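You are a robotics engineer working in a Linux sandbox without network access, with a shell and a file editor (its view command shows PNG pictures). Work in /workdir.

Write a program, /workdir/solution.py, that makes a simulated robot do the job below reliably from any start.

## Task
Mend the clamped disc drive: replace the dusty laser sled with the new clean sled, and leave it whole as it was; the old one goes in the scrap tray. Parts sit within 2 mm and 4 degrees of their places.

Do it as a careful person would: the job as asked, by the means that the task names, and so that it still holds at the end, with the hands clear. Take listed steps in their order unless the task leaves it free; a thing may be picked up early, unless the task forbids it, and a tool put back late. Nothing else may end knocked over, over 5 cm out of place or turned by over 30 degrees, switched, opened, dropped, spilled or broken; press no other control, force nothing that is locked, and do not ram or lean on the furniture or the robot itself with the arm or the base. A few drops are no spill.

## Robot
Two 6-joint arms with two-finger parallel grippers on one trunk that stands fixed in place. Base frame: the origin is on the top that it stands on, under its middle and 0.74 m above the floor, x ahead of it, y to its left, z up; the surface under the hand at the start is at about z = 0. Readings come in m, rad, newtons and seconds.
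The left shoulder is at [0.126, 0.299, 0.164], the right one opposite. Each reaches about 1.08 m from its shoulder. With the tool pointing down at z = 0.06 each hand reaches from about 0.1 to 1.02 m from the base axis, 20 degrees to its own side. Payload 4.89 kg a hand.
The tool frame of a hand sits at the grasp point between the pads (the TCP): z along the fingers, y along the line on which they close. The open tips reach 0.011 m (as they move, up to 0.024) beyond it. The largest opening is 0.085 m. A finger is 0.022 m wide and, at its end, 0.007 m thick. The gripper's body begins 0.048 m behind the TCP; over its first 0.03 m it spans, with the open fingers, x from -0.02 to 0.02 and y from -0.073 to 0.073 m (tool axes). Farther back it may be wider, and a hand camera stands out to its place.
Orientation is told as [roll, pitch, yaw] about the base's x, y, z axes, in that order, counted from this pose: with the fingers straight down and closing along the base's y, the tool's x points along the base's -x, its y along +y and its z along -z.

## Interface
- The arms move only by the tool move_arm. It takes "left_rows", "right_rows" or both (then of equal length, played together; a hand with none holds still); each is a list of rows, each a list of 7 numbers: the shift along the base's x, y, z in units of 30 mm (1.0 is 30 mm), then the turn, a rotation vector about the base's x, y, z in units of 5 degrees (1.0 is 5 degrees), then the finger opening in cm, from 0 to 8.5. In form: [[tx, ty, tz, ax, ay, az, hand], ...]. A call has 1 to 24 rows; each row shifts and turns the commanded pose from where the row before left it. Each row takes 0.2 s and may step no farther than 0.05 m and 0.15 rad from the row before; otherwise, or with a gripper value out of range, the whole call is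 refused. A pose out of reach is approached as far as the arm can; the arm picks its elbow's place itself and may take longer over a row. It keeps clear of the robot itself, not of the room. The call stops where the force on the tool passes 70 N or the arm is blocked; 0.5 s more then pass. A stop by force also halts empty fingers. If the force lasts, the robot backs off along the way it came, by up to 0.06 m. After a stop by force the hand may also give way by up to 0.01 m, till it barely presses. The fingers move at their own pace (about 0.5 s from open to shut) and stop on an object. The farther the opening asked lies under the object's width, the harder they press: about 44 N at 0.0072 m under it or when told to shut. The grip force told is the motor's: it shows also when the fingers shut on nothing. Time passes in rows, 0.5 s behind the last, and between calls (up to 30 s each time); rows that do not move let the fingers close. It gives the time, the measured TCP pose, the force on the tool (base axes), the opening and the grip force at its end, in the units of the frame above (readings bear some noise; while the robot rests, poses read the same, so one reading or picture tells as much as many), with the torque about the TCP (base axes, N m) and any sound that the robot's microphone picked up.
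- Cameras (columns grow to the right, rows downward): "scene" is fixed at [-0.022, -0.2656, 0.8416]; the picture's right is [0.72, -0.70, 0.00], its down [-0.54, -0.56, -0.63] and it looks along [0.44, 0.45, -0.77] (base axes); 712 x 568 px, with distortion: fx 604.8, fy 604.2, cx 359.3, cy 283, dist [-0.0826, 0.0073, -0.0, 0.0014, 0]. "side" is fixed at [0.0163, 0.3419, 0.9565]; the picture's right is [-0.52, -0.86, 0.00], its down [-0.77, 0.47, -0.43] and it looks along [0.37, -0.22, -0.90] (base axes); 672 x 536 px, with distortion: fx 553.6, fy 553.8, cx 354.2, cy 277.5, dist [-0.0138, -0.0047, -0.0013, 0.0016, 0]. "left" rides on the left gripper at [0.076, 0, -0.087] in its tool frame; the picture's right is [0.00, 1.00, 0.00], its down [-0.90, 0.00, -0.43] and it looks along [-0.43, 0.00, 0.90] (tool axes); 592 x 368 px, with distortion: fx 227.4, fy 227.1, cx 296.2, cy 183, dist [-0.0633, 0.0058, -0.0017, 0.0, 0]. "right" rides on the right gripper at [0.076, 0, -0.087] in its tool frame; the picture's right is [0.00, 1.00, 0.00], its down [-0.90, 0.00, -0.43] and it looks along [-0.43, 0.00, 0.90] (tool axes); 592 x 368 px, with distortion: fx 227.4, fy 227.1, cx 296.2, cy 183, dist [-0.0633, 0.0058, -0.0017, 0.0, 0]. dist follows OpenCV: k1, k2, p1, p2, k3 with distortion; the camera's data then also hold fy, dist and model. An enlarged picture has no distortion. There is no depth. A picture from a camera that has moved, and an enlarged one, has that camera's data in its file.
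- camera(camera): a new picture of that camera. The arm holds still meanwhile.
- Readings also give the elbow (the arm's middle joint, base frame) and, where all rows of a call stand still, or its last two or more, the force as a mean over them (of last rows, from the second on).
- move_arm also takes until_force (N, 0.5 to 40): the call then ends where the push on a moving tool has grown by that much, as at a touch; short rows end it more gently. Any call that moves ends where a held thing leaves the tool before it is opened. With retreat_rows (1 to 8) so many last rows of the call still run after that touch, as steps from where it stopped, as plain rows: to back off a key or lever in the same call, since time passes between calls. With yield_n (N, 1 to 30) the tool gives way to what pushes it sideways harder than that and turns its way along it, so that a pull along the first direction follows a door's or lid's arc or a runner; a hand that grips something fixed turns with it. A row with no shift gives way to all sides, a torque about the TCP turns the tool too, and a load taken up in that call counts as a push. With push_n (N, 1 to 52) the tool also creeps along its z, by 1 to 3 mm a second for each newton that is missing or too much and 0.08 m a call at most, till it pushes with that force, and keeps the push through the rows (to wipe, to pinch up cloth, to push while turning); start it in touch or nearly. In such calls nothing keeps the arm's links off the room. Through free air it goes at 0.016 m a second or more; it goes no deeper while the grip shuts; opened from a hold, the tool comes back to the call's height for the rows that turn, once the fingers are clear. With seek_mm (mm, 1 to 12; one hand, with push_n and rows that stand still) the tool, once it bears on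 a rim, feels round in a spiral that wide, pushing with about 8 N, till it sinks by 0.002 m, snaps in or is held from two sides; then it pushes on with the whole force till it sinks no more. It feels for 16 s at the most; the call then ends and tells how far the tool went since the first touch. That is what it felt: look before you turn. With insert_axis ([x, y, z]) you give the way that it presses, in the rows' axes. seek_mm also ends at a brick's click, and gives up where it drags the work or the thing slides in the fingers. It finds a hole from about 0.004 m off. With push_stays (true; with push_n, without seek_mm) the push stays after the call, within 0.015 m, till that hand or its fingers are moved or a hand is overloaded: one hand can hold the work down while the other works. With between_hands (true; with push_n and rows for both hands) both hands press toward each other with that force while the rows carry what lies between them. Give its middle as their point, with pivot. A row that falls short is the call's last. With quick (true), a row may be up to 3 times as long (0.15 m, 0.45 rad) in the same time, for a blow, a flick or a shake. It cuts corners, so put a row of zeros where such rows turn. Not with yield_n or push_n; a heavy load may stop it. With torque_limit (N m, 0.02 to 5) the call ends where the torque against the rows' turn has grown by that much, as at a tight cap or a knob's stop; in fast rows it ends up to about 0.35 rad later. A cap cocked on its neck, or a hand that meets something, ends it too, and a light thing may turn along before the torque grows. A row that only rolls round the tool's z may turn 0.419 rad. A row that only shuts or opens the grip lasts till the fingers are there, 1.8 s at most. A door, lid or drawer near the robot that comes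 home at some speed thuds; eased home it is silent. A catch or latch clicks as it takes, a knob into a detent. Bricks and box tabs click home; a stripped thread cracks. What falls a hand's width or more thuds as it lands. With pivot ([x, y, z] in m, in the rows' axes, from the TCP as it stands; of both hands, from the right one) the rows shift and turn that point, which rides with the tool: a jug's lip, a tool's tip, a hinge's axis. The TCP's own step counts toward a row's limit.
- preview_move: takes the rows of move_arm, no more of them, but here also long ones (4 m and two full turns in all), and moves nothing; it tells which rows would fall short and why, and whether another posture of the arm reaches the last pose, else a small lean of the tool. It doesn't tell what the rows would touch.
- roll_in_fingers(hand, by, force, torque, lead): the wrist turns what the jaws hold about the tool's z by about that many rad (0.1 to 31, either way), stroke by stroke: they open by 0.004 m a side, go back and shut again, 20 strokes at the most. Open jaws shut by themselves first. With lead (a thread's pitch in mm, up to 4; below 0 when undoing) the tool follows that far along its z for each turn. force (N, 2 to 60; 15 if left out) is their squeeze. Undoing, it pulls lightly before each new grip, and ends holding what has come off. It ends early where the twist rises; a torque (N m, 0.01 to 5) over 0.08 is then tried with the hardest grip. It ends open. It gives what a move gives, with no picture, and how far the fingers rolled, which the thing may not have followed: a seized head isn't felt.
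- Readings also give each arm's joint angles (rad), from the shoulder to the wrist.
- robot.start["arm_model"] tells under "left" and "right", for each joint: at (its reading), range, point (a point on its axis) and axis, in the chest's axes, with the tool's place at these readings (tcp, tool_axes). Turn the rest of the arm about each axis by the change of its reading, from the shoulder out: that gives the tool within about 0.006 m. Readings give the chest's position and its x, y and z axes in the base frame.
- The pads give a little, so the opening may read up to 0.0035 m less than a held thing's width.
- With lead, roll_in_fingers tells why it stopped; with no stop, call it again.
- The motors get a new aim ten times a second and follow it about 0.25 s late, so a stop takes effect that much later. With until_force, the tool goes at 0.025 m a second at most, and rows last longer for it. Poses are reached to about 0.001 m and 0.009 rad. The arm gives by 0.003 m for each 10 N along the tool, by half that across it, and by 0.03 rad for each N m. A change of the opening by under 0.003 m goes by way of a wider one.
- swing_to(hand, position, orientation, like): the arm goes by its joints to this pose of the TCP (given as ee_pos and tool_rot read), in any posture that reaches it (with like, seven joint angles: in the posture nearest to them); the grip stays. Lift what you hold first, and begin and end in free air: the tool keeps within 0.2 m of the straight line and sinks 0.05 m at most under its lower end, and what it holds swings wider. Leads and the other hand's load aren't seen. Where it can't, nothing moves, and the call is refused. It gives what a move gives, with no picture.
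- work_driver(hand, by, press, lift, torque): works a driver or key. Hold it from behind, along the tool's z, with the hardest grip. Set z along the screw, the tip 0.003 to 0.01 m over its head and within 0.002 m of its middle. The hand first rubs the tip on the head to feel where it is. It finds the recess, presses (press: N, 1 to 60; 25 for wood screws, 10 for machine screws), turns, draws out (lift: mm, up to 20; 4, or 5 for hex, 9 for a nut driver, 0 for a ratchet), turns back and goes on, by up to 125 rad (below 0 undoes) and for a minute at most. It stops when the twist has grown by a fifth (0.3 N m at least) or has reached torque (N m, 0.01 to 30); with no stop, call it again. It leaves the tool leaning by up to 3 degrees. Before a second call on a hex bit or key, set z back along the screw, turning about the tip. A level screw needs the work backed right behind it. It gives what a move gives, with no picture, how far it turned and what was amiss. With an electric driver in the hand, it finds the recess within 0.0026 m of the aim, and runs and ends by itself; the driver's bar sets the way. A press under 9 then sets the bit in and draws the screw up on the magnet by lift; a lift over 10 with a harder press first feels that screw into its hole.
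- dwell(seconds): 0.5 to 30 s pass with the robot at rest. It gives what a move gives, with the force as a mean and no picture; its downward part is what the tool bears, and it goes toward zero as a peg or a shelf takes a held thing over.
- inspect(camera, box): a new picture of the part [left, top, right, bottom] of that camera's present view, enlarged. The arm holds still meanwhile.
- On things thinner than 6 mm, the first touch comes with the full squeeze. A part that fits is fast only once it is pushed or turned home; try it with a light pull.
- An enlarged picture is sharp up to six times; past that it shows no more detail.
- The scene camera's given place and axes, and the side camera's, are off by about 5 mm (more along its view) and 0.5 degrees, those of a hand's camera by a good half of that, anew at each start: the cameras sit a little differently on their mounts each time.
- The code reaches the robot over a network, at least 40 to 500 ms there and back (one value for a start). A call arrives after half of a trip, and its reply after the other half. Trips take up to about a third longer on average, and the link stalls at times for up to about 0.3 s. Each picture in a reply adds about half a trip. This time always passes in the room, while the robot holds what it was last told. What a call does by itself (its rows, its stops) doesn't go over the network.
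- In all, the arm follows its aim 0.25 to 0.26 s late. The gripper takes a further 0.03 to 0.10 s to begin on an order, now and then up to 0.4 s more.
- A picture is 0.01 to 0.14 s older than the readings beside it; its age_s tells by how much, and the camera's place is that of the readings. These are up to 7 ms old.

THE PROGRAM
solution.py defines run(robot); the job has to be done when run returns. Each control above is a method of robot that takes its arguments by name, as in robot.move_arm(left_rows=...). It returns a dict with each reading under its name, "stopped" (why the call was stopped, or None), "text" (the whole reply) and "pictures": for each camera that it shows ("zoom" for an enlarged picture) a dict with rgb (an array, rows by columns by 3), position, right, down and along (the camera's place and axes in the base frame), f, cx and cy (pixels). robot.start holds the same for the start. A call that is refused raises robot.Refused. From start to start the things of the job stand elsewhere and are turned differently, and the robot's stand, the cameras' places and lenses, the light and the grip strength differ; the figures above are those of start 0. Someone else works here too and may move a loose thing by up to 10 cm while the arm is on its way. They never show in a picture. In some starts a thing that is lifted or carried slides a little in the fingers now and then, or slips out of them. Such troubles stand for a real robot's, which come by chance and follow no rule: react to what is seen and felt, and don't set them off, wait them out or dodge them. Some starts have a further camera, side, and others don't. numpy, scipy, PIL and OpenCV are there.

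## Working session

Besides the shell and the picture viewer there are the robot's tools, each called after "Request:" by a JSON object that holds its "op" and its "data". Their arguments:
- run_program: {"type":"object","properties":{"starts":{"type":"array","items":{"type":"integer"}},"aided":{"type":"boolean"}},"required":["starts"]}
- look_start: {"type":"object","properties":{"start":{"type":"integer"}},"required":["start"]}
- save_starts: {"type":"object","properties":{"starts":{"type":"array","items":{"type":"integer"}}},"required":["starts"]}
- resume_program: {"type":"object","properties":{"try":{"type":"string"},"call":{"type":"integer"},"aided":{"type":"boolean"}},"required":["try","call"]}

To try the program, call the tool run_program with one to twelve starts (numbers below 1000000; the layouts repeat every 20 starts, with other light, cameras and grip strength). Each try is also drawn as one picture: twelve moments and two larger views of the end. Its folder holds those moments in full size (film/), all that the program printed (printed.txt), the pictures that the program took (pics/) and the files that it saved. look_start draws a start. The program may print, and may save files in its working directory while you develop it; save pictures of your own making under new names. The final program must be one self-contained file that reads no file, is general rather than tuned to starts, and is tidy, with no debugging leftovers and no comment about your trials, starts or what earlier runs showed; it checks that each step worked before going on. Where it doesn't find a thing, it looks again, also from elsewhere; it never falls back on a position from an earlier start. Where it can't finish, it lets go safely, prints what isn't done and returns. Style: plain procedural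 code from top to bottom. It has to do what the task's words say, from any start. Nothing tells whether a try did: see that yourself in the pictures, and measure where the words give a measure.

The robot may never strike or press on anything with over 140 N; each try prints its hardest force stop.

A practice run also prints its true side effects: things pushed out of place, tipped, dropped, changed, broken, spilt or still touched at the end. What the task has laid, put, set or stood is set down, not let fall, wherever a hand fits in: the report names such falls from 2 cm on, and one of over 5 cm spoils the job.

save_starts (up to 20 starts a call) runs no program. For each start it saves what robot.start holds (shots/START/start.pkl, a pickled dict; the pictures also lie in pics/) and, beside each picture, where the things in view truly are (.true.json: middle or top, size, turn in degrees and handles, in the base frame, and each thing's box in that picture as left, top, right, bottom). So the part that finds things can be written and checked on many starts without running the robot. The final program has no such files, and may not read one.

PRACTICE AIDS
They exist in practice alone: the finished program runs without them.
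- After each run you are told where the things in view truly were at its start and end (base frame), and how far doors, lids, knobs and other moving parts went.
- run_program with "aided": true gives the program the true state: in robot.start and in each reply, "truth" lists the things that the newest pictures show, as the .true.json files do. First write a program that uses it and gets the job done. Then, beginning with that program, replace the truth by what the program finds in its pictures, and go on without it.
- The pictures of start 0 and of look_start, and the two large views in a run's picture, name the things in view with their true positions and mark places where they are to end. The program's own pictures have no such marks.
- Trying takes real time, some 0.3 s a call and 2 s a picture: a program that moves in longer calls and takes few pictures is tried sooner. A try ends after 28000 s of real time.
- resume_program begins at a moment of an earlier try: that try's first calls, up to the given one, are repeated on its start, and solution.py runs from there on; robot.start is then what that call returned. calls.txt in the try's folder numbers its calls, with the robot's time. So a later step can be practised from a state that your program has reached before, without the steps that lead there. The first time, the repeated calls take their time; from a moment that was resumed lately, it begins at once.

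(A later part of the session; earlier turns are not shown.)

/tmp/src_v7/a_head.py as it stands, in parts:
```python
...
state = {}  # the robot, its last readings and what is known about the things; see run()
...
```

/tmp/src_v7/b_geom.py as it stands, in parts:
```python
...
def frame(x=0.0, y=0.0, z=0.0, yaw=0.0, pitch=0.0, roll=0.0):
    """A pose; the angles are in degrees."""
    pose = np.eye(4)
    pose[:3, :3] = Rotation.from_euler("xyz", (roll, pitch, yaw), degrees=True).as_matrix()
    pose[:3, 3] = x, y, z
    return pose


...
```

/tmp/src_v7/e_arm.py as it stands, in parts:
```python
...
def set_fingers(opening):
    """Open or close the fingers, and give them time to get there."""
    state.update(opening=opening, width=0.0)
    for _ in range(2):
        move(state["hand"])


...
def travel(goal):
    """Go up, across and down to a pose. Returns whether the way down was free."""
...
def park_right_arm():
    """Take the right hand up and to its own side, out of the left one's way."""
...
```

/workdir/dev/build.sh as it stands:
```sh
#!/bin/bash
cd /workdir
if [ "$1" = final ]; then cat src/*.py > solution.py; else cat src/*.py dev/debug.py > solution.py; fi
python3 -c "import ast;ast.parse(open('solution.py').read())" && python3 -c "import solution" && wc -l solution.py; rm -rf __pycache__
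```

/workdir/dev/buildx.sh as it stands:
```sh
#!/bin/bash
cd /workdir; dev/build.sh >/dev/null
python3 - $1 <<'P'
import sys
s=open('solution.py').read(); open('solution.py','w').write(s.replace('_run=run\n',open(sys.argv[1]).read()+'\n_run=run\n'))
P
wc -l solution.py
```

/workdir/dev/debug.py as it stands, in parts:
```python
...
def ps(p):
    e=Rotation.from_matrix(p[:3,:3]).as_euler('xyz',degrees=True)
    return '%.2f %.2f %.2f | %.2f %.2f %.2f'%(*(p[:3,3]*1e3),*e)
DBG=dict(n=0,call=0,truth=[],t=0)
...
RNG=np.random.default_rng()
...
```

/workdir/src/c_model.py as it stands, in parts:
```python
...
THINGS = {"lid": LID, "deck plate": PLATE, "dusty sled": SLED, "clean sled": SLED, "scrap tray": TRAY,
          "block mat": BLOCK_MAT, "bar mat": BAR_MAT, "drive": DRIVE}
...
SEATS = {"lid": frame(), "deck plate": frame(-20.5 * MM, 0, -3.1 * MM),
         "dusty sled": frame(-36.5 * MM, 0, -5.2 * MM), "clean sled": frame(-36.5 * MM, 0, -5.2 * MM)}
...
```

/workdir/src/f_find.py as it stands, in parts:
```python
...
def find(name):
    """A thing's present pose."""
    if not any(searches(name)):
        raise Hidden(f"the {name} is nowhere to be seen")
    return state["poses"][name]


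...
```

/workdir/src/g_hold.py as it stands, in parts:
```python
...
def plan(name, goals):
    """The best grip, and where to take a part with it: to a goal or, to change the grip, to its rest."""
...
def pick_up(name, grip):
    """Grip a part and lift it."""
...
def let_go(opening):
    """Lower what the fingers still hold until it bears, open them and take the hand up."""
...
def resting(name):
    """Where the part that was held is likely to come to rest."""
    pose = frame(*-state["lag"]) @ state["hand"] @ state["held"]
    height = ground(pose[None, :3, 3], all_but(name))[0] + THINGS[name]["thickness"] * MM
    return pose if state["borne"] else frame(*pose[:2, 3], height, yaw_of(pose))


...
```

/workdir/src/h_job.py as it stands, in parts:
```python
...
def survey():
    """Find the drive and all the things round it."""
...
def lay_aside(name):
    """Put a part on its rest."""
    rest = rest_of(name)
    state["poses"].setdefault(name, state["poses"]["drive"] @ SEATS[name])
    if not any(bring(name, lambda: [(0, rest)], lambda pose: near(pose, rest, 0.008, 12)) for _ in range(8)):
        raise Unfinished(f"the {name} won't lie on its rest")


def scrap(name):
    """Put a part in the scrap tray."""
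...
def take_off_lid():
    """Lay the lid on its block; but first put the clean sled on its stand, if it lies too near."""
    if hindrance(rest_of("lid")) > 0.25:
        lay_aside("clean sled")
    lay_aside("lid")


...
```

```bash
cd /workdir && cat src/g_hold.py src/h_job.py
```

```text
# ---------------------------------------------------------------- picking up and setting down

@cache
def finger_points(width, opening):
    """The room that the fingers sweep as they close, in the hand's frame, grown by each of four margins.

    Each point comes with the length of finger that goes ahead of it on the way down.
    """
    sections = (0, 11, 7, 0), (7, 11, 9.5, 7), (14, 11, 12, 14), (21, 11, 13.5, 21), (32, 20, 36, 0)
    return np.array([(x * MM, side * y, rise * MM - tip_depth(width), ahead * MM)
                     for margin in (-1.5, 0.5, 1.5, 3.0) for rise, half_width, thickness, ahead in sections
                     for x, y, side in product(np.linspace(-half_width - margin, half_width + margin, 9),
                                               np.linspace(width / 2 + MM, opening / 2 + (thickness + margin) * MM, 6),
                                               (-1, 1))])


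def clash(hand, grip, things):
    """How badly the hand would meet the things, in this pose and with this grip."""
    if abs(yaw_of(hand)) > YAW_LIMIT or tilt_of(hand) > 58:
        return np.inf
    fingers = finger_points(grip["width"], grip["opening"])
    points = carry(hand, fingers[:, :3])
    overlaps = ground(points, things) - points[:, 2]
    overlaps = (overlaps + (overlaps > 0) * fingers[:, 3]).reshape(4, -1).max(1)
    body = carry(hand, [(x, y, z) for x, z in ((-0.092, 0.076), (-0.05, 0.05), (0.05, 0.05), (0.06, 0.12))
                        for y in (-0.05, -0.025, 0, 0.025, 0.05)])
    x, _, z = carry(hand, (0, 0, 0.2))
    inward = state["shoulder"][:2] - hand[:2, 3]
    wrist = hand[2, 3] + 0.24 * hand[2, 2] - 0.1 * hand[:2, 2] @ inward / norm(inward)
    struck = sum([overlaps[0] > 5 * MM, np.any(ground(body, things) > body[:, 2]),
                  x > max(room_ahead(z), hand[0, 3] + 0.01), wrist < state["table"] + 0.115])
    squeeze = np.clip((overlaps[1:] - MM) / (2 * MM), 0, 2) @ (4.0, 0.4, 0.2)
    return squeeze + 20 * struck + (tilt_of(hand) / 35) ** 2


def setbacks(hand):
    """How much it speaks against a pose of the hand that things went wrong in it, or near it."""
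    return sum(near(hand, failed, 2.5 * MM, 5) + 0.5 * near(hand, failed, 0.012, 15) for failed in state["failed"])


def rest_of(name):
    """The place on the mats where a part is laid aside."""
    mat, place = RESTS[name]
    return levelled(state["poses"][mat]) @ place


def hindrance(lid):
    """How badly the lid, in this pose, keeps the fingers from the ears of the clean sled."""
    sled = state["poses"]["clean sled"]
    sled = frame(*carry(sled, (0, 0, -2.5 * MM)), yaw_of(sled)) @ frame(z=2.5 * MM)
    return min(grip["cost"] + clash(sled @ grip["start"], grip, {"lid": lid})
               for grip in SLED["grips"] if grip["width"] > 0.04 and tilt_of(grip["pose"]) < 1)


def plan(name, goals):
    """The best grip, and where to take a part with it: to a goal or, to change the grip, to its rest."""
    if name == "clean sled" and hindrance(state["poses"]["lid"]) > 2:
        raise Hidden("the lid is in the way of the clean sled")
    pose, others, options = state["poses"][name], all_but(name), []
    rests = [(2 + detour, rest_of(name) @ attitude) for detour, attitude in THINGS[name]["attitudes"]]
    places = goals + [(detour, rest) for detour, rest in rests if not near(pose, rest, 5 * MM, 30)]
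    ways = THINGS[name]["grips"]
    for number, grip in enumerate(ways):
        hand = pose @ grip["start"]
        heappush(options, (grip["cost"] + abs(yaw_of(hand)) / 1000 + clash(hand, grip, others), number, -1))
    while options and options[0][0] < np.inf:
        cost, number, choice = heappop(options)
        grip = ways[number]
        if choice < 0:  # only a grip that is among the cheapest is tried with each place
            cost += setbacks(pose @ grip["start"])
            for choice, (detour, place) in enumerate(places):
                hand = place @ grip["pose"]
                heappush(options, (cost + detour + clash(hand, grip, others) + setbacks(hand), number, choice))
        elif reachable(pose @ grip["start"]) and reachable(places[choice][1] @ grip["pose"]):
            return grip, places[choice][1]
    raise Unfinished(f"there is no way to take hold of the {name}")


def descend(poses, force):
    """Go to each pose in turn, feeling the way. Returns whether the way was free."""
    for pose in poses:
        if move(pose, 2 * MM, until_force=force):
            return False
        settle(pose)
    return True


def pick_up(name, grip):
    """Grip a part and lift it."""
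    thing, pose = THINGS[name], state["poses"][name]
    state["opening"] = grip["opening"]
    state["failed"].append(pose @ grip["start"])  # until the grip holds
    if not travel(pose @ grip["start"] @ frame(z=0.02)):
        raise Mishap("the hand met something on the way down")
    if tilt_of(grip["pose"]) < 20 and tilt_of(pose) < 30:  # the camera sees its top face from here
        pose, quality = fit([photograph(thing["marks"], pose, 0.008)], thing["marks"], [pose], FLAT)
        if quality < 0.5:
            raise Mishap("it is no longer where it was")
    hand = pose @ grip["start"]

    # The fingers lengthen as they close, so they first feel how much room there is under them.
    room = tip_depth(grip["width"]) - tip_depth(grip["opening"]) + 0.7 * MM
    if descend([hand @ frame(z=0.008), hand], 4):
        move(hand @ frame(z=-room - 1.3 * MM), MM, until_force=3)
    lacking = max(0.0, room + (inv(hand) @ state["hand"])[2, 3])
    if lacking > 0.44 * thing["thickness"] * MM:
        raise Mishap("the fingers met something on the way down")
    settle(hand @ frame(z=lacking))
    set_fingers(max(0.0, grip["width"] - 0.009))
    if abs(state["gap"] - grip["width"]) > min(3 * MM, grip["width"] / 2):
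        raise Mishap("the fingers didn't close on it")
    del state["poses"][name]
    state["failed"].pop()
    state.update(width=grip["width"], held=inv(grip["pose"] @ frame(z=lacking)), lag=np.zeros(3))
    move(raised(state["hand"], 0.009), 0.003)


def look_in_hand(name):
    """Note how a held part sits in the hand now. The picture only tells that of a part gripped from above."""
    if tilt_of(state["held"]) > 20:
        return
    marks, expected = THINGS[name]["marks"], state["hand"] @ state["held"]
    view = photograph(marks, expected, 0.008)
    fits = [fit([view], marks, [raised(expected, -slide * MM)], FREE, (3.0, 2.0, 1.0, 0.6)) for slide in (0, 4, 8, 12)]
    pose, quality = max(fits, key=lambda entry: entry[1] - 10 * norm((entry[0] - expected)[:3, 3]))
    if quality < 0.7:
        pose = spot(view, name, expected, 0.015, 15)
    if pose is not None:
        state["held"] = inv(view["hand"]) @ pose


def set_down(name, place):
    """Lower a held part until it bears. Returns whether it came all the way down."""
    in_drive = near(place, state["poses"]["drive"] @ SEATS[name], MM, 1)
    slant = max(norm(pose[:2, 2]) for pose in (place, state["hand"] @ state["held"]))
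    state["hang"] = (norm(state["held"][:3, 3]) + THINGS[name]["thickness"] * MM
                     + (0.1 + slant) * radius_of(THINGS[name]["marks"]))
    for _ in range(3):
        hand = place @ inv(state["held"])
        travel(raised(hand, max(0.012, travel_height() - hand[2, 3])))
        look_in_hand(name)
        if move(raised(place @ inv(state["held"]), 0.01), 0.005, until_force=6):
            continue
        look_in_hand(name)
        hand = place @ inv(state["held"])
        state["heard"] = []
        if descend([raised(hand, 0.005), raised(hand, 1.5 * MM)], 5):
            move(raised(state["hand"], -0.008), MM, until_force=5)
        above = state["hand"][2, 3] - hand[2, 3]
        if name == "lid" and in_drive:
            if press_home(hand):
                return True
        elif above < (2 if in_drive else 6) * MM:
            settle(raised(hand, above + 0.2 * MM))
            return True
    return False


def press_home(hand):
    """Push the lid down by its tab. Returns whether it snapped in."""
    for _ in range(14):
        state["latched"] = any("snap" in sound for sound in state["heard"])
        if state["latched"] or state["force"][2] > (7 if state["hand"][2, 3] - hand[2, 3] > 2.5 * MM else 22):
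            break
        move(raised(state["hand"], -MM))
    return state["latched"]


def let_go(opening):
    """Lower what the fingers still hold until it bears, open them and take the hand up."""
    loaded = state["width"] and not state["borne"] and not slipped()
    state["width"] = 0.0
    if loaded:
        move(raised(state["hand"], state["table"] + 0.015 - state["hand"][2, 3]), 2 * MM, until_force=4)
    set_fingers(opening)
    move(raised(state["hand"], 0.02), 0.007)
    state.update(opening=0.085, hang=0.025, borne=False)


def resting(name):
    """Where the part that was held is likely to come to rest."""
    pose = frame(*-state["lag"]) @ state["hand"] @ state["held"]
    height = ground(pose[None, :3, 3], all_but(name))[0] + THINGS[name]["thickness"] * MM
    return pose if state["borne"] else frame(*pose[:2, 3], height, yaw_of(pose))


def shift(name, goals):
    """Try once to move a part to one of its goals. Returns False if it fell, or wouldn't go down there."""
    grip, place = plan(name, goals)
    origin, went_down = state["poses"][name], True
    try:
        pick_up(name, grip)
        went_down = set_down(name, place)
        if not went_down:
            print(f"{name}: it doesn't go all the way down")
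            state["failed"].append(place @ grip["pose"])
        state["borne"] = went_down or set_down(name, origin)
    except Mishap as mishap:
        print(f"{name}: {mishap}")
        went_down = name in state["poses"]
    if name not in state["poses"]:
        state["poses"][name] = resting(name)
    let_go(grip["opening"])
    return went_down


def bring(name, goals, arrived):
    """Move a part until a look shows that it has arrived. Returns False if it falls or won't go down."""
    for _ in range(20):
        try:
            if arrived(find(name)):
                return True
            if not shift(name, goals()):
                return False
        except Mishap as mishap:
            print(f"{name}: {mishap}")
    raise Unfinished(f"the {name} doesn't get to its place")


# ---------------------------------------------------------------- the job

def survey():
    """Find the drive and all the things round it."""
    for _ in range(3):
        try:
            calibrate()
            for name in ("scrap tray", "bar mat", "block mat", "clean sled"):
                find(name)
            return
        except Mishap as mishap:
            print(f"looking round: {mishap}")
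    raise Unfinished("the things couldn't be measured")


def lay_aside(name):
    """Put a part on its rest."""
    rest = rest_of(name)
    state["poses"].setdefault(name, state["poses"]["drive"] @ SEATS[name])
    if not any(bring(name, lambda: [(0, rest)], lambda pose: near(pose, rest, 0.008, 12)) for _ in range(8)):
        raise Unfinished(f"the {name} won't lie on its rest")


def scrap(name):
    """Put a part in the scrap tray."""
    def goals():
        x, y, z = (state["poses"]["scrap tray"] @ IN_TRAY)[:3, 3]
        return [(8 * ahead + detour / 20, frame(x + ahead, y, z) @ attitude)
                for ahead in (0.0, 0.012, 0.024) for detour, attitude in THINGS[name]["attitudes"]]

    def inside(pose):
        points = carry(inv(find("scrap tray") @ IN_TRAY) @ pose, THINGS[name]["edges"][:, :3])
        return np.all(np.abs(points[:, :2]) < (0.063, 0.048)) and points[:, 2].min() < 0.0

    state["poses"].setdefault(name, state["poses"]["drive"] @ SEATS[name])
    if not any(bring(name, goals, inside) for _ in range(8)):
        raise Unfinished(f"the {name} won't go in the scrap tray")


def sled_shows_in_window():
    """Whether the window of the seated deck plate shows the sled in its seat."""
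    marks = SLED["marks"][np.abs(SLED["marks"][:, 1]) < 4.5 * MM]
    place = state["poses"]["drive"] @ SEATS["clean sled"]
    look_from(vantage("clean sled", place))
    pose, quality = fit([photograph(marks, place, 0.012)], marks, [place], FLAT * (1, 1, 1, 1, 1, 0.05))
    return quality > 0.5 and near(pose, place, 1.5 * MM, 4)


def seat(name, beneath=()):
    """Put a part into its seat in the drive. If it won't go in, see to the parts beneath it again."""
    def seated(pose):
        x, y, z = (pose - place)[:3, 3]
        return (max(np.hypot(x, y), abs(z)) < 1.1 * MM and turn_of(inv(place) @ pose) < 3
                and (name != "lid" or state["latched"]))

    place = state["poses"]["drive"] @ SEATS[name]
    for _ in range(8):
        if bring(name, lambda: [(0, place)], seated) and (name != "deck plate" or sled_shows_in_window()):
            miss = inv(place) @ state["poses"][name]
            print(f"The {name} sits {norm(miss[:3, 3]) / MM:.1f} mm and {turn_of(miss):.1f} degrees from its place.")
            return
        if beneath:
            lay_aside(name)
            seat(beneath[0], beneath[1:])
    raise Unfinished(f"the {name} won't go into its seat")


def take_off_lid():
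    """Lay the lid on its block; but first put the clean sled on its stand, if it lies too near."""
    if hindrance(rest_of("lid")) > 0.25:
        lay_aside("clean sled")
    lay_aside("lid")


def fit_clean_sled():
    """Seat the clean sled. If it has got under the lid's rim, the lid goes back on the drive for a while."""
    try:
        seat("clean sled")
    except Hidden as reason:
        if near(levelled(state["poses"]["clean sled"]), state["poses"]["drive"], 0.1, 360):
            raise
        print(f"Moving the lid: {reason}.")
        seat("lid")
        lay_aside("clean sled")
        lay_aside("lid")
        seat("clean sled")


def mend(to_do):
    """Do the steps in their order, and strike each off the list once it is checked."""
    park_right_arm()
    survey()
    take_off_lid()
    to_do.remove("take off the lid")
    lay_aside("deck plate")
    to_do.remove("take out the deck plate")
    scrap("dusty sled")
    to_do.remove("scrap the dusty sled")
    fit_clean_sled()
    to_do.remove("fit the clean sled")
    seat("deck plate", ["clean sled"])
    to_do.remove("put back the deck plate")
    seat("lid", ["deck plate", "clean sled"])
    to_do[:] = ["make sure that the dusty sled is still in the tray"]
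    scrap("dusty sled")


def run(robot):
    """Mend the drive, tell how far that got, and draw the hand back."""
    hand, lens = hand_pose(robot.start), lens_of(robot.start["pictures"]["left"])
    state.update(
        robot=robot, shoulder=robot.start["arm_model"]["left"]["point"][0],
        hand=hand, gap=robot.start["left_finger_gap"], heard=[],  # the last readings
        lens=lens, bracket=inv(hand) @ lens["camera"],  # the camera and its stated pose on the hand
        mount=np.eye(4),  # how far it is off that pose
        opening=0.085,  # the opening that the fingers are told
        width=0.0,  # the width of the held part; 0 with empty fingers
        hang=0.025,  # how far the fingers, or the held part, reach below the TCP
        borne=False,  # whether the held part has been set down
        latched=False,  # whether the lid was heard to snap in
        failed=[],  # poses of the hand in which a grip or a set-down went wrong
        table=0.0, poses={})  # the table's height, and the poses of the things that aren't held
    to_do = ["take off the lid", "take out the deck plate", "scrap the dusty sled", "fit the clean sled",
             "put back the deck plate", "shut the lid"]
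    try:
        mend(to_do)
        print("The drive is mended, and the dusty sled lies in the scrap tray.")
    except (Unfinished, Mishap, robot.Refused) as reason:
        print(f"Stopped: {reason}. Not done: {'; '.join(to_do)}.")
    try:
        if state["width"]:
            let_go(state["width"] + 0.012)
        move(raised(state["hand"], 0.25 - state["hand"][2, 3]))
    except (Mishap, robot.Refused) as reason:
        print(f"The hand couldn't be drawn back: {reason}.")
```

```bash
cd /workdir && cp -r src /tmp/src_v8 && cat dev/lg.sh && cat > dev/x2.py <<'E'

DROP={}
def mend(to_do):
    park_right_arm(); survey(); take_off_lid(); lay_aside('deck plate')
    name='dusty sled'
    state["poses"].setdefault(name, state["poses"]["drive"] @ SEATS[name])
    d=state['poses']['drive']; t=state['poses']['scrap tray']
    for k in range(3):
        find(name)
        u=RNG.uniform(0.5,0.85)
        xy=d[:2,3]+(t[:2,3]-d[:2,3])*u; xy[0]+=RNG.uniform(-0.03,0.02)
        place=frame(*xy,0.075,RNG.uniform(-70,70))
        try:
            grip,pl=plan(name,[(0,place@a) for c,a in THINGS[name]['attitudes']])
            pick_up(name,grip)
            state['hang']=0.04
            travel(frame(*xy,0)@frame(*-pl[:2,3],0)@pl@inv(state['held']))
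            state['poses'][name]=resting(name)
            set_fingers(grip['opening']); state['robot'].dwell(seconds=0.5); let_go(grip['opening'])
        except Mishap as m:
            print('TEST mishap',m)
            if name not in state['poses']: state['poses'][name]=resting(name)
            let_go(0.06)
        t0=DBG['t']; print('DROPPED',k,ps(state['poses'][name]))
        scrap(name)
        print('SCRAPPED',k,round(DBG['t']-t0),'s')
E
dev/buildx.sh dev/x2.py; du -sh runs; df -h /workdir | tail -1
```

```text
#!/bin/bash
# short log: dev/lg.sh run_folder
grep -v "^      settle" /workdir/runs/$1/log.txt | sed -e 's/(free [^)]*)//' -e 's/ | 0.00 0.00 / | /' -e 's/stopped in row [0-9]* (left hand): //' -e 's/ tilt 0 z/ z/' | cut -c1-170
1248 solution.py
3.9G	runs
/dev/vda        252G  5.4G   76G   7% /
```

Request:
{"op": "run_program", "data": {"starts": [1,8,16,3,5,12], "aided": true}}

```text
start 1: the program crashed; ended at 241 s after 199 calls; force stops 0; side effects: none; picture: runs/030_start1/film.png
truly, at the start (base frame, m): clean sled middle [0.301, -0.122, 0.006], turned -91.0 degrees; taped drive lid middle [0.356, 0.222, 0.043], turned -90.0 degrees; drv scrap top [0.32, 0.395, 0.004], turned -90.0 degrees; leaflet middle [0.616, 0.116, 0.133], turned -87.0 degrees; scrap tray middle [0.32, 0.395, 0.013], turned -90.0 degrees
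truly, at the end (base frame, m): clean sled middle [0.301, -0.122, 0.006], turned -91.0 degrees; deck plate middle [0.465, 0.384, 0.015], turned -90.0 degrees; taped drive lid middle [0.42, -0.131, 0.025], turned -90.0 degrees; dusty laser sled middle [0.343, 0.418, 0.007], turned 91.0 degrees; drv scrap top [0.32, 0.395, 0.004], turned -90.0 degrees; scrap tray middle [0.32, 0.395, 0.013], turned -90.0 degrees; fan motor middle [0.44, -0.494, 0.041], turned -90.0 degrees; heater coil middle [0.43, -0.595, 0.031], turned -90.0 degrees; lint filter middle [0.325, -0.56, 0.041], turned -90.0 degrees; intake grille middle [0.325, -0.51, 0.041], turned -90.0 degrees; nozzle grille middle [0.315, -0.61, 0.03], turned -90.0 degrees; leaflet middle [0.616, 0.116, 0.133], turned -87.0 degrees; leaflet middle [0.623, -0.83, 0.133], turned -90.0 degrees
Traceback (most recent call last):
  File "solution.py", line 1243, in run
    try: _run(Proxy(robot))
         ~~~~^^^^^^^^^^^^^^
  File "solution.py", line 1132, in run
    mend(to_do)
    ~~~~^^^^^^^
  File "solution.py", line 1229, in mend
    set_fingers(grip['opening']); state['robot'].dwell(seconds=0.5); let_go(grip['opening'])
                                  ~~~~~~~~~~~~~~~~~~~~^^^^^^^^^^^^^
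  File "solution.py", line 1180, in f
    DBG['n']+=1; pic=list(out['pictures'].values())[0]
                     ~~~~~~~~~~~~~~~~~~~~~~~~~~~~~~^^^
IndexError: list index out of range

start 8: the program crashed; ended at 226 s after 208 calls; force stops 0; side effects: none; picture: runs/030_start8/film.png
truly, at the start (base frame, m): clean sled middle [0.25, 0.06, 0.016], turned -90.0 degrees; taped drive lid middle [0.306, 0.372, 0.043], turned -90.0 degrees; drv scrap top [0.303, 0.198, 0.004], turned 67.0 degrees; leaflet middle [0.558, 0.246, 0.133], turned -84.0 degrees; scrap tray middle [0.303, 0.198, 0.013], turned 67.0 degrees
truly, at the end (base frame, m): clean sled middle [0.25, 0.06, 0.016], turned -90.0 degrees; taped drive lid middle [0.37, 0.02, 0.025], turned -90.0 degrees; dusty laser sled middle [0.295, 0.197, 0.007], turned -69.0 degrees; drv scrap top [0.303, 0.197, 0.004], turned 68.0 degrees; scrap tray middle [0.303, 0.197, 0.013], turned 68.0 degrees; leaflet middle [0.558, 0.246, 0.133], turned -84.0 degrees; leaflet middle [0.573, -0.68, 0.133], turned -90.0 degrees; heater coil middle [0.38, -0.445, 0.031], turned -90.0 degrees; fan motor middle [0.39, -0.344, 0.041], turned -90.0 degrees; nozzle grille middle [0.265, -0.46, 0.03], turned -90.0 degrees; lint filter middle [0.275, -0.41, 0.041], turned -90.0 degrees; intake grille middle [0.275, -0.36, 0.041], turned -90.0 degrees
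Traceback (most recent call last):
  File "solution.py", line 1243, in run
    try: _run(Proxy(robot))
         ~~~~^^^^^^^^^^^^^^
  File "solution.py", line 1132, in run
    mend(to_do)
    ~~~~^^^^^^^
  File "solution.py", line 1229, in mend
    set_fingers(grip['opening']); state['robot'].dwell(seconds=0.5); let_go(grip['opening'])
                                  ~~~~~~~~~~~~~~~~~~~~^^^^^^^^^^^^^
  File "solution.py", line 1180, in f
    DBG['n']+=1; pic=list(out['pictures'].values())[0]
                     ~~~~~~~~~~~~~~~~~~~~~~~~~~~~~~^^^
IndexError: list index out of range

start 16: the program crashed; ended at 228 s after 189 calls; force stops 0; side effects: none; picture: runs/030_start16/film.png
truly, at the start (base frame, m): clean sled middle [0.335, -0.031, 0.006], turned -72.0 degrees; taped drive lid middle [0.356, 0.322, 0.043], turned -90.0 degrees; drv scrap top [0.32, 0.495, 0.004], turned -90.0 degrees; leaflet middle [0.614, 0.22, 0.133], turned -90.0 degrees; scrap tray middle [0.32, 0.495, 0.013], turned -90.0 degrees
truly, at the end (base frame, m): clean sled middle [0.335, -0.031, 0.006], turned -72.0 degrees; deck plate middle [0.465, 0.484, 0.015], turned -89.0 degrees; taped drive lid middle [0.42, -0.032, 0.025], turned -90.0 degrees; dusty laser sled middle [0.335, 0.518, 0.007], turned 55.0 degrees; drv scrap top [0.32, 0.495, 0.004], turned -90.0 degrees; scrap tray middle [0.32, 0.495, 0.013], turned -90.0 degrees; heater coil middle [0.43, -0.495, 0.031], turned -90.0 degrees; lint filter middle [0.325, -0.46, 0.041], turned -90.0 degrees; fan motor middle [0.44, -0.394, 0.041], turned -90.0 degrees; nozzle grille middle [0.315, -0.51, 0.03], turned -90.0 degrees; leaflet middle [0.623, -0.73, 0.133], turned -90.0 degrees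; intake grille middle [0.325, -0.41, 0.041], turned -90.0 degrees; leaflet middle [0.614, 0.22, 0.133], turned -90.0 degrees
Traceback (most recent call last):
  File "solution.py", line 1243, in run
    try: _run(Proxy(robot))
         ~~~~^^^^^^^^^^^^^^
  File "solution.py", line 1132, in run
    mend(to_do)
    ~~~~^^^^^^^
  File "solution.py", line 1229, in mend
    set_fingers(grip['opening']); state['robot'].dwell(seconds=0.5); let_go(grip['opening'])
                                  ~~~~~~~~~~~~~~~~~~~~^^^^^^^^^^^^^
  File "solution.py", line 1180, in f
    DBG['n']+=1; pic=list(out['pictures'].values())[0]
                     ~~~~~~~~~~~~~~~~~~~~~~~~~~~~~~^^^
IndexError: list index out of range

start 3: the program crashed; ended at 386 s after 257 calls; force stops 0; side effects: none; picture: runs/030_start3/film.png
truly, at the start (base frame, m): clean sled middle [0.337, -0.107, 0.006], turned -107.0 degrees; taped drive lid middle [0.356, 0.222, 0.043], turned -90.0 degrees; drv scrap top [0.32, 0.395, 0.004], turned -90.0 degrees; leaflet middle [0.622, 0.128, 0.133], turned -92.0 degrees; scrap tray middle [0.32, 0.395, 0.013], turned -90.0 degrees
truly, at the end (base frame, m): clean sled middle [0.299, -0.091, 0.016], turned -90.0 degrees; deck plate middle [0.465, 0.384, 0.015], turned -90.0 degrees; taped drive lid middle [0.42, -0.131, 0.025], turned -90.0 degrees; dusty laser sled middle [0.375, 0.325, 0.007], turned 2.0 degrees; drv scrap top [0.32, 0.395, 0.004], turned -90.0 degrees; scrap tray middle [0.32, 0.395, 0.013], turned -90.0 degrees; fan motor middle [0.44, -0.494, 0.041], turned -90.0 degrees; heater coil middle [0.43, -0.595, 0.031], turned -90.0 degrees; lint filter middle [0.325, -0.56, 0.041], turned -90.0 degrees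; leaflet middle [0.622, 0.128, 0.133], turned -92.0 degrees; intake grille middle [0.325, -0.51, 0.041], turned -90.0 degrees; nozzle grille middle [0.315, -0.61, 0.03], turned -90.0 degrees; leaflet middle [0.624, -0.83, 0.133], turned -90.0 degrees
Traceback (most recent call last):
  File "solution.py", line 1243, in run
    try: _run(Proxy(robot))
         ~~~~^^^^^^^^^^^^^^
  File "solution.py", line 1132, in run
    mend(to_do)
    ~~~~^^^^^^^
  File "solution.py", line 1229, in mend
    set_fingers(grip['opening']); state['robot'].dwell(seconds=0.5); let_go(grip['opening'])
                                  ~~~~~~~~~~~~~~~~~~~~^^^^^^^^^^^^^
  File "solution.py", line 1180, in f
    DBG['n']+=1; pic=list(out['pictures'].values())[0]
                     ~~~~~~~~~~~~~~~~~~~~~~~~~~~~~~^^^
IndexError: list index out of range

start 5: the program crashed; ended at 276 s after 189 calls; force stops 0; side effects: none; picture: runs/030_start5/film.png
truly, at the start (base frame, m): clean sled middle [0.316, -0.042, 0.006], turned -71.0 degrees; taped drive lid middle [0.356, 0.322, 0.043], turned -90.0 degrees; drv scrap top [0.32, 0.495, 0.004], turned -90.0 degrees; leaflet middle [0.625, 0.215, 0.133], turned -90.0 degrees; scrap tray middle [0.32, 0.495, 0.013], turned -90.0 degrees
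truly, at the end (base frame, m): clean sled middle [0.316, -0.042, 0.006], turned -71.0 degrees; deck plate middle [0.465, 0.484, 0.015], turned -89.0 degrees; taped drive lid middle [0.421, -0.029, 0.025], turned -90.0 degrees; dusty laser sled middle [0.349, 0.434, 0.012], turned 24.0 degrees; drv scrap top [0.32, 0.495, 0.004], turned -90.0 degrees; scrap tray middle [0.32, 0.495, 0.013], turned -90.0 degrees; heater coil middle [0.43, -0.495, 0.031], turned -90.0 degrees; lint filter middle [0.325, -0.46, 0.041], turned -90.0 degrees; fan motor middle [0.44, -0.394, 0.041], turned -90.0 degrees; nozzle grille middle [0.315, -0.51, 0.03], turned -90.0 degrees; leaflet middle [0.625, 0.215, 0.133], turned -90.0 degrees; leaflet middle [0.623, -0.73, 0.133], turned -90.0 degrees; intake grille middle [0.325, -0.41, 0.041], turned -90.0 degrees
Traceback (most recent call last):
  File "solution.py", line 1243, in run
    try: _run(Proxy(robot))
         ~~~~^^^^^^^^^^^^^^
  File "solution.py", line 1132, in run
    mend(to_do)
    ~~~~^^^^^^^
  File "solution.py", line 1229, in mend
    set_fingers(grip['opening']); state['robot'].dwell(seconds=0.5); let_go(grip['opening'])
                                  ~~~~~~~~~~~~~~~~~~~~^^^^^^^^^^^^^
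  File "solution.py", line 1180, in f
    DBG['n']+=1; pic=list(out['pictures'].values())[0]
                     ~~~~~~~~~~~~~~~~~~~~~~~~~~~~~~^^^
IndexError: list index out of range

start 12: the program crashed; ended at 281 s after 255 calls; force stops 0; side effects: none; picture: runs/030_start12/film.png
truly, at the start (base frame, m): clean sled middle [0.355, -0.096, 0.006], turned -86.0 degrees; taped drive lid middle [0.356, 0.222, 0.043], turned -90.0 degrees; drv scrap top [0.32, 0.395, 0.004], turned -90.0 degrees; leaflet middle [0.606, 0.103, 0.133], turned -85.0 degrees; scrap tray middle [0.32, 0.395, 0.013], turned -90.0 degrees
truly, at the end (base frame, m): clean sled middle [0.299, -0.091, 0.016], turned -90.0 degrees; deck plate middle [0.465, 0.384, 0.015], turned -90.0 degrees; taped drive lid middle [0.419, -0.13, 0.025], turned -90.0 degrees; dusty laser sled middle [0.338, 0.321, 0.008], turned -1.0 degrees; drv scrap top [0.32, 0.395, 0.004], turned -90.0 degrees; scrap tray middle [0.32, 0.395, 0.013], turned -90.0 degrees; fan motor middle [0.44, -0.494, 0.041], turned -90.0 degrees; heater coil middle [0.43, -0.595, 0.031], turned -90.0 degrees; lint filter middle [0.325, -0.56, 0.041], turned -90.0 degrees; intake grille middle [0.325, -0.51, 0.041], turned -90.0 degrees; leaflet middle [0.606, 0.103, 0.133], turned -85.0 degrees; nozzle grille middle [0.315, -0.61, 0.03], turned -90.0 degrees; leaflet middle [0.624, -0.83, 0.133], turned -90.0 degrees
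Traceback (most recent call last):
  File "solution.py", line 1243, in run
    try: _run(Proxy(robot))
         ~~~~^^^^^^^^^^^^^^
  File "solution.py", line 1132, in run
    mend(to_do)
    ~~~~^^^^^^^
  File "solution.py", line 1229, in mend
    set_fingers(grip['opening']); state['robot'].dwell(seconds=0.5); let_go(grip['opening'])
                                  ~~~~~~~~~~~~~~~~~~~~^^^^^^^^^^^^^
  File "solution.py", line 1180, in f
    DBG['n']+=1; pic=list(out['pictures'].values())[0]
                     ~~~~~~~~~~~~~~~~~~~~~~~~~~~~~~^^^
IndexError: list index out of range
```

```bash
cd /workdir && sed -i "s/state\['robot'\].dwell(seconds=0.5)/state['robot'].r.dwell(seconds=0.5)/; s/RNG.uniform(0.5,0.85)/RNG.uniform(0.52,0.74)/; s/place=frame(\*xy,0.075/place=frame(*xy,0.06/" dev/x2.py && dev/buildx.sh dev/x2.py && dev/lg.sh 030_start1 | tail -12; find runs -name '*.pkl' -path '*runs/02[0-8]*' -delete; du -sh runs
```

```text
1248 solution.py
PLAN deck plate t 150.5 #125 pv 2 hand 335.25 221.77 47.13 | -0.40 ->  0.00 0.00 -0.21 52/64 to 465.21 384.50 18.19 | 0.00 0.00 -0.21
    #136 [0.3355, 0.2219, 0.0432] F [0.1, -0.1, -0.2] gap 0.0646 [] TOUCH
  picked p40 gap 0.0523 lacking 0.0 q 1.00
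  in hand p41 change -0.20 0.19 -0.14 | -0.56 -0.44 -0.21 q 0.92 0.92 0.17 0.16   TRUE [0.465, 0.384] yaw 0.0 tilt 1 z [0.053, 0.062]
  in hand p42 change -0.04 0.02 0.08 | 0.09 0.06 -0.01 q 0.99 0.99 0.39 0.16   TRUE [0.466, 0.384] yaw 0.0 tilt 1 z [0.019, 0.028]
    #160 [0.4659, 0.3843, 0.0336] F [0.3, 0.8, 0.3] gap 0.0523 [] TOUCH
  set down True miss 0.22 -0.16 0.05 | 0.05 -0.27 -0.02
  measure deck plate p44 464.91 384.15 18.50 | -0.22  q 1.00 1.00 J1.00 J0.99   TRUE [0.465, 0.384] yaw 0.0 z [0.011, 0.019]
  measure dusty sled p46 319.21 221.80 29.70 | -0.07  q 1.00 1.00 J1.00 J1.00   TRUE [0.319, 0.222] yaw 0.0 z [0.025, 0.031]
PLAN dusty sled t 210.0 #176 pv 2 hand 319.21 221.80 47.80 | -0.07 ->  0.00 0.00 -41.66 42/54 to 335.67 354.99 75.00 | 0.00 0.00 -41.66
    #188 [0.3195, 0.2214, 0.0453] F [0.5, 0.3, -1.1] gap 0.0545 [] TOUCH
  picked p47 gap 0.0422 lacking -0.2 q 0.99
4.2G	runs
```

Request:
{"op": "run_program", "data": {"starts": [1,8,16,3,5,12], "aided": true}}

```text
start 1: the program ran to its end; ended at 500 s after 374 calls; force stops 0; side effects: none; picture: runs/031_start1/film.png
truly, at the start (base frame, m): clean sled middle [0.301, -0.122, 0.006], turned -91.0 degrees; taped drive lid middle [0.356, 0.222, 0.043], turned -90.0 degrees; drv scrap top [0.32, 0.395, 0.004], turned -90.0 degrees; leaflet middle [0.616, 0.116, 0.133], turned -87.0 degrees; scrap tray middle [0.32, 0.395, 0.013], turned -90.0 degrees
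truly, at the end (base frame, m): clean sled middle [0.301, -0.122, 0.006], turned -91.0 degrees; deck plate middle [0.465, 0.384, 0.015], turned -90.0 degrees; taped drive lid middle [0.42, -0.131, 0.025], turned -90.0 degrees; dusty laser sled middle [0.35, 0.391, 0.007], turned 104.0 degrees; drv scrap top [0.321, 0.395, 0.004], turned -90.0 degrees; scrap tray middle [0.321, 0.395, 0.013], turned -90.0 degrees; fan motor middle [0.44, -0.494, 0.041], turned -90.0 degrees; heater coil middle [0.43, -0.595, 0.031], turned -90.0 degrees; lint filter middle [0.325, -0.56, 0.041], turned -90.0 degrees; intake grille middle [0.325, -0.51, 0.041], turned -90.0 degrees; nozzle grille middle [0.315, -0.61, 0.03], turned -90.0 degrees; leaflet middle [0.623, -0.83, 0.133], turned -90.0 degrees
DROPPED 0 348.38 324.73 4.65 | 0.00 0.00 6.30
SCRAPPED 0 67 s
DROPPED 1 329.85 337.43 4.65 | 0.00 0.00 -38.62
SCRAPPED 1 69 s
TEST mishap it slipped out of the fingers
DROPPED 2 325.73 379.87 7.62 | 0.00 0.00 -68.92
SCRAPPED 2 71 s
 MENDED
END t 500.1 calls 372 pics 89 cpu 63

start 8: the program ran to its end; ended at 619 s after 422 calls; force stops 0; side effects: drv scrap was pushed out of place; picture: runs/031_start8/film.png
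truly, at the start (base frame, m): clean sled middle [0.25, 0.06, 0.016], turned -90.0 degrees; taped drive lid middle [0.306, 0.372, 0.043], turned -90.0 degrees; drv scrap top [0.303, 0.198, 0.004], turned 67.0 degrees; leaflet middle [0.558, 0.246, 0.133], turned -84.0 degrees; scrap tray middle [0.303, 0.198, 0.013], turned 67.0 degrees
truly, at the end (base frame, m): clean sled middle [0.25, 0.06, 0.016], turned -90.0 degrees; deck plate middle [0.415, 0.534, 0.015], turned -90.0 degrees; taped drive lid middle [0.371, 0.02, 0.025], turned -90.0 degrees; dusty laser sled middle [0.358, 0.239, 0.012], turned 0.0 degrees; drv scrap top [0.358, 0.24, 0.009], turned 119.0 degrees; leaflet middle [0.558, 0.246, 0.133], turned -84.0 degrees; scrap tray middle [0.358, 0.239, 0.017], turned 119.0 degrees; leaflet middle [0.573, -0.68, 0.133], turned -90.0 degrees; heater coil middle [0.38, -0.445, 0.031], turned -90.0 degrees; fan motor middle [0.39, -0.344, 0.041], turned -90.0 degrees; nozzle grille middle [0.265, -0.46, 0.03], turned -90.0 degrees; lint filter middle [0.275, -0.41, 0.041], turned -90.0 degrees; intake grille middle [0.275, -0.36, 0.041], turned -90.0 degrees
DROPPED 0 287.54 255.15 29.51 | 0.00 0.00 -40.19
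SCRAPPED 0 7 s
DROPPED 1 304.10 244.21 8.16 | 0.00 0.00 28.59
SCRAPPED 1 72 s
DROPPED 2 297.14 274.57 5.38 | 0.00 0.00 -154.97
SCRAPPED 2 161 s
 MENDED
END t 618.5 calls 419 pics 97 cpu 147

start 16: the program ran to its end; ended at 693 s after 1354 calls; force stops 0; side effects: none; picture: runs/031_start16/film.png
truly, at the start (base frame, m): clean sled middle [0.335, -0.031, 0.006], turned -72.0 degrees; taped drive lid middle [0.356, 0.322, 0.043], turned -90.0 degrees; drv scrap top [0.32, 0.495, 0.004], turned -90.0 degrees; leaflet middle [0.614, 0.22, 0.133], turned -90.0 degrees; scrap tray middle [0.32, 0.495, 0.013], turned -90.0 degrees
truly, at the end (base frame, m): clean sled middle [0.335, -0.031, 0.006], turned -72.0 degrees; deck plate middle [0.465, 0.485, 0.015], turned -90.0 degrees; taped drive lid middle [0.42, -0.031, 0.025], turned -90.0 degrees; dusty laser sled middle [0.286, 0.506, 0.007], turned 113.0 degrees; drv scrap top [0.32, 0.495, 0.004], turned -90.0 degrees; scrap tray middle [0.32, 0.495, 0.013], turned -90.0 degrees; heater coil middle [0.43, -0.495, 0.031], turned -90.0 degrees; lint filter middle [0.325, -0.46, 0.041], turned -90.0 degrees; fan motor middle [0.44, -0.394, 0.041], turned -90.0 degrees; nozzle grille middle [0.315, -0.51, 0.03], turned -90.0 degrees; leaflet middle [0.623, -0.73, 0.133], turned -90.0 degrees; intake grille middle [0.325, -0.41, 0.041], turned -90.0 degrees
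DROPPED 0 318.60 420.80 5.79 | 0.00 0.00 42.51
dusty sled: the fingers met something on the way down
SCRAPPED 0 117 s
DROPPED 1 302.08 449.36 29.52 | 0.00 0.00 17.59
SCRAPPED 1 69 s
TEST mishap the hand met something on the way down
DROPPED 2 286.07 505.78 3.82 | 179.78 -0.99 -157.24
SCRAPPED 2 47 s
 MENDED
END t 692.7 calls 1352 pics 87 cpu 119

start 3: the program ran to its end; ended at 3240 s after 1759 calls; force stops 0; side effects: none; picture: runs/031_start3/film.png
truly, at the start (base frame, m): clean sled middle [0.337, -0.107, 0.006], turned -107.0 degrees; taped drive lid middle [0.356, 0.222, 0.043], turned -90.0 degrees; drv scrap top [0.32, 0.395, 0.004], turned -90.0 degrees; leaflet middle [0.622, 0.128, 0.133], turned -92.0 degrees; scrap tray middle [0.32, 0.395, 0.013], turned -90.0 degrees
truly, at the end (base frame, m): clean sled middle [0.3, -0.09, 0.016], turned -90.0 degrees; deck plate middle [0.464, 0.385, 0.015], turned -90.0 degrees; taped drive lid middle [0.419, -0.13, 0.025], turned -90.0 degrees; dusty laser sled middle [0.311, 0.31, 0.011], turned 39.0 degrees; drv scrap top [0.317, 0.381, 0.004], turned -78.0 degrees; scrap tray middle [0.317, 0.381, 0.013], turned -78.0 degrees; fan motor middle [0.44, -0.494, 0.041], turned -90.0 degrees; heater coil middle [0.43, -0.595, 0.031], turned -90.0 degrees; lint filter middle [0.325, -0.56, 0.041], turned -90.0 degrees; intake grille middle [0.325, -0.51, 0.041], turned -90.0 degrees; nozzle grille middle [0.315, -0.61, 0.03], turned -90.0 degrees; leaflet middle [0.624, -0.83, 0.133], turned -90.0 degrees
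clean sled: it is no longer where it was
DROPPED 0 308.06 329.96 5.03 | 0.00 0.00 -41.37
SCRAPPED 0 84 s
DROPPED 1 311.48 332.89 5.03 | 0.00 0.00 14.21
dusty sled: the fingers didn't close on it
dusty sled: the fingers met something on the way down
dusty sled: the fingers met something on the way down
dusty sled: the fingers met something on the way down
dusty sled: the fingers met something on the way down
dusty sled: the fingers met something on the way down
dusty sled: the fingers met something on the way down
dusty sled: the fingers met something on the way down
dusty sled: the fingers met something on the way down
dusty sled: the fingers met something on the way down
dusty sled: the fingers met something on the way down
dusty sled: the fingers met something on the way down
dusty sled: the fingers met something on the way down
dusty sled: the fingers met something on the way down
dusty sled: the fingers met something on the way down
dusty sled: the fingers met something on the way down
dusty sled: the fingers met something on the way down
dusty sled: the fingers didn't close on it
SCRAPPED 1 1765 s
DROPPED 2 339.87 320.45 5.03 | 0.00 0.00 61.53
dusty sled: the fingers met something on the way down
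dusty sled: the hand met something on the way down
dusty sled: the hand met something on the way down
Stopped: the dusty sled is nowhere to be seen. Not done: take off the lid; take out the deck plate; scrap the dusty sled; fit the clean sled; put back the deck plate; shut the lid.
 FAILED
END t 3239.8 calls 1756 pics 343 cpu 1053

start 5: the program ran to its end; ended at 588 s after 353 calls; force stops 0; side effects: none; picture: runs/031_start5/film.png
truly, at the start (base frame, m): clean sled middle [0.316, -0.042, 0.006], turned -71.0 degrees; taped drive lid middle [0.356, 0.322, 0.043], turned -90.0 degrees; drv scrap top [0.32, 0.495, 0.004], turned -90.0 degrees; leaflet middle [0.625, 0.215, 0.133], turned -90.0 degrees; scrap tray middle [0.32, 0.495, 0.013], turned -90.0 degrees
truly, at the end (base frame, m): clean sled middle [0.316, -0.042, 0.006], turned -71.0 degrees; deck plate middle [0.465, 0.484, 0.015], turned -90.0 degrees; taped drive lid middle [0.419, -0.029, 0.025], turned -90.0 degrees; dusty laser sled middle [0.322, 0.496, 0.007], turned 180.0 degrees; drv scrap top [0.32, 0.496, 0.004], turned -90.0 degrees; scrap tray middle [0.32, 0.496, 0.013], turned -90.0 degrees; heater coil middle [0.43, -0.495, 0.031], turned -90.0 degrees; lint filter middle [0.325, -0.46, 0.041], turned -90.0 degrees; fan motor middle [0.44, -0.394, 0.041], turned -90.0 degrees; nozzle grille middle [0.315, -0.51, 0.03], turned -90.0 degrees; leaflet middle [0.623, -0.73, 0.133], turned -90.0 degrees; intake grille middle [0.325, -0.41, 0.041], turned -90.0 degrees
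DROPPED 0 322.40 448.17 29.42 | 0.00 0.00 -3.21
SCRAPPED 0 9 s
TEST mishap it is no longer where it was
DROPPED 1 335.58 476.29 9.08 | 0.00 0.00 46.04
SCRAPPED 1 17 s
DROPPED 2 325.75 438.24 5.45 | 0.00 0.00 0.50
on the way to a look: the arm was stopped: stopped in row 6 (left hand): the arm was blocked (forearm on the robot's body); the commanded pose is now the measured one
SCRAPPED 2 210 s
 MENDED
END t 588.2 calls 351 pics 80 cpu 86

start 12: the program ran to its end; ended at 680 s after 506 calls; force stops 0; side effects: none; picture: runs/031_start12/film.png
truly, at the start (base frame, m): clean sled middle [0.355, -0.096, 0.006], turned -86.0 degrees; taped drive lid middle [0.356, 0.222, 0.043], turned -90.0 degrees; drv scrap top [0.32, 0.395, 0.004], turned -90.0 degrees; leaflet middle [0.606, 0.103, 0.133], turned -85.0 degrees; scrap tray middle [0.32, 0.395, 0.013], turned -90.0 degrees
truly, at the end (base frame, m): clean sled middle [0.299, -0.091, 0.016], turned -90.0 degrees; deck plate middle [0.465, 0.385, 0.015], turned -90.0 degrees; taped drive lid middle [0.419, -0.13, 0.025], turned -90.0 degrees; dusty laser sled middle [0.319, 0.395, 0.007], turned -90.0 degrees; drv scrap top [0.32, 0.396, 0.004], turned -90.0 degrees; scrap tray middle [0.32, 0.396, 0.013], turned -90.0 degrees; fan motor middle [0.44, -0.494, 0.041], turned -90.0 degrees; heater coil middle [0.43, -0.595, 0.031], turned -90.0 degrees; lint filter middle [0.325, -0.56, 0.041], turned -90.0 degrees; intake grille middle [0.325, -0.51, 0.041], turned -90.0 degrees; nozzle grille middle [0.315, -0.61, 0.03], turned -90.0 degrees; leaflet middle [0.624, -0.83, 0.133], turned -90.0 degrees
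DROPPED 0 354.83 318.02 4.84 | 0.00 0.00 31.68
SCRAPPED 0 167 s
DROPPED 1 315.73 336.56 4.84 | 0.00 0.00 -137.90
SCRAPPED 1 69 s
DROPPED 2 352.81 324.47 4.84 | 0.00 0.00 19.02
dusty sled: the hand can't get there
SCRAPPED 2 54 s
 MENDED
END t 679.7 calls 503 pics 102 cpu 120
```

```bash
cd /workdir && dev/lg.sh 031_start8 | sed -n '/DROPPED 1/,$p' | cut -c1-220 | head -80
```

```text
DROPPED 1 304.10 244.21 8.16 | 28.59
  measure dusty sled p57 FAILED  q    TRUE [0.335, 0.212] yaw 124.0 tilt 174 z [0.006, 0.015]
  sight dusty sled p59 None q 1.00
  sight dusty sled p61 None q 1.00
  sight dusty sled p62 None q 
  fallen dusty sled p67 335.05 212.44 7.28 | 179.57 -5.98 123.73 T174   TRUE [0.335, 0.212] yaw 124.0 tilt 174 z [0.006, 0.015] 
      q J0.97 J0.97 J0.97 J0.97 J0.97 J0.30 J0.97 J0.34 J0.49 J0.33 J0.31 J0.37 J0.50 J0.37 J0.35 J0.27 J0.97 J0.43 J0.43
  measure scrap tray p68 FAILED  q    TRUE [0.358, 0.239] yaw 209.0 tilt 6 z [0.0, 0.035]
  sight scrap tray p70 354.57 236.47 32.46 | -6.81 2.27 -151.08 q 1.00 1.00
  measure scrap tray p72 358.24 238.61 28.85 | 3.83 -0.22 28.51  q 1.00 1.00 1.00 J1.00   TRUE [0.358, 0.239] yaw 209.0 tilt 6 z [0.0, 0.035]
SCRAPPED 1 72 s
  fallen dusty sled p77 335.19 212.32 7.17 | -179.52 5.95 -56.04 T174   TRUE [0.335, 0.212] yaw 124.0 tilt 174 z [0.006, 0.015] 
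      q J0.97 J0.97 J0.97 J0.97 J0.36 J0.38 J0.36 J0.29 J0.37 J0.32 J0.30 J0.25 J0.97 J0.41 J0.97 J0.30 J0.97 J0.46 J0.45
PLAN dusty sled t 384.0 #310 pv 2 hand 338.95 211.72 32.12 | 5.95 -0.48 33.91 ->  0.00 0.00 -64.73 24/30 to 296.84 273.94 55.00 | 180.00 -0.00 -154.73
    #328 [0.3391, 0.2118, 0.031] F [0.4, 0.0, 0.1] gap 0.0298 [] TOUCH
  picked p77 gap 0.024 lacking 0.0 q 
DROPPED 2 297.14 274.57 5.38 | -154.97
  measure dusty sled p78 FAILED  q    TRUE [0.291, 0.281] yaw 25.0 tilt 171 z [0.028, 0.041]
  sight dusty sled p80 None q 1.00
  sight dusty sled p82 None q 1.00
  sight dusty sled p83 None q 
  fallen dusty sled p88 291.81 280.19 31.00 | 170.47 -0.80 25.48 T170   TRUE [0.291, 0.281] yaw 25.0 tilt 171 z [0.028, 0.041] 
      q J0.95 J0.95 J0.95 J0.95 J0.36 J0.39 J0.35 J0.31 J0.37 J0.41 J0.34 J0.21 J0.38 J0.31 J0.42 J0.25 J0.95 J0.44 J0.45
  measure scrap tray p90 358.17 238.47 28.74 | -4.06 0.12 -151.34  q 0.97 0.97 0.94 J0.96   TRUE [0.358, 0.239] yaw 209.0 tilt 6 z [0.0, 0.035]
PLAN dusty sled t 524.2 #369 pv 5 hand 290.68 281.71 57.13 | 0.80 -3.53 -64.57 ->  0.00 6.00 -0.00 24/35 to 357.69 239.43 8.58 | 180.00 0.00 90.00
  picked p90 gap 0.0239 lacking 0.0 q 
  in hand p90 LOST q    TRUE [0.358, 0.239] yaw 90.0 tilt 180 z [0.058, 0.065]
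  in hand p90 LOST q    TRUE [0.358, 0.24] yaw 90.0 tilt 179 z [0.019, 0.026]
    #399 [0.3601, 0.2395, 0.0353] F [1.0, -0.5, -0.5] gap 0.0239 [] TOUCH
  set down True miss 0.08 -0.09 -0.74 | 0.02 -0.00 0.23
  fallen dusty sled p95 357.91 239.47 8.79 | 176.99 4.31 -90.36 T174   TRUE [0.358, 0.239] yaw 90.0 tilt 174 z [0.007, 0.017] 
      q J0.98 J0.98 J0.98 J0.49 J0.30 J0.43 J0.27 J0.36 J0.41 J0.30 J0.99 J0.98 J0.52 J0.34 J0.32 J0.29 J0.98 J0.52 J0.51
  measure scrap tray p97 358.49 238.50 29.02 | 3.88 0.01 28.60  q 1.00 1.00 1.00 J1.00   TRUE [0.358, 0.239] yaw 209.0 tilt 6 z [0.0, 0.035]
SCRAPPED 2 161 s
The drive is mended, and the dusty sled lies in the scrap tray.
```

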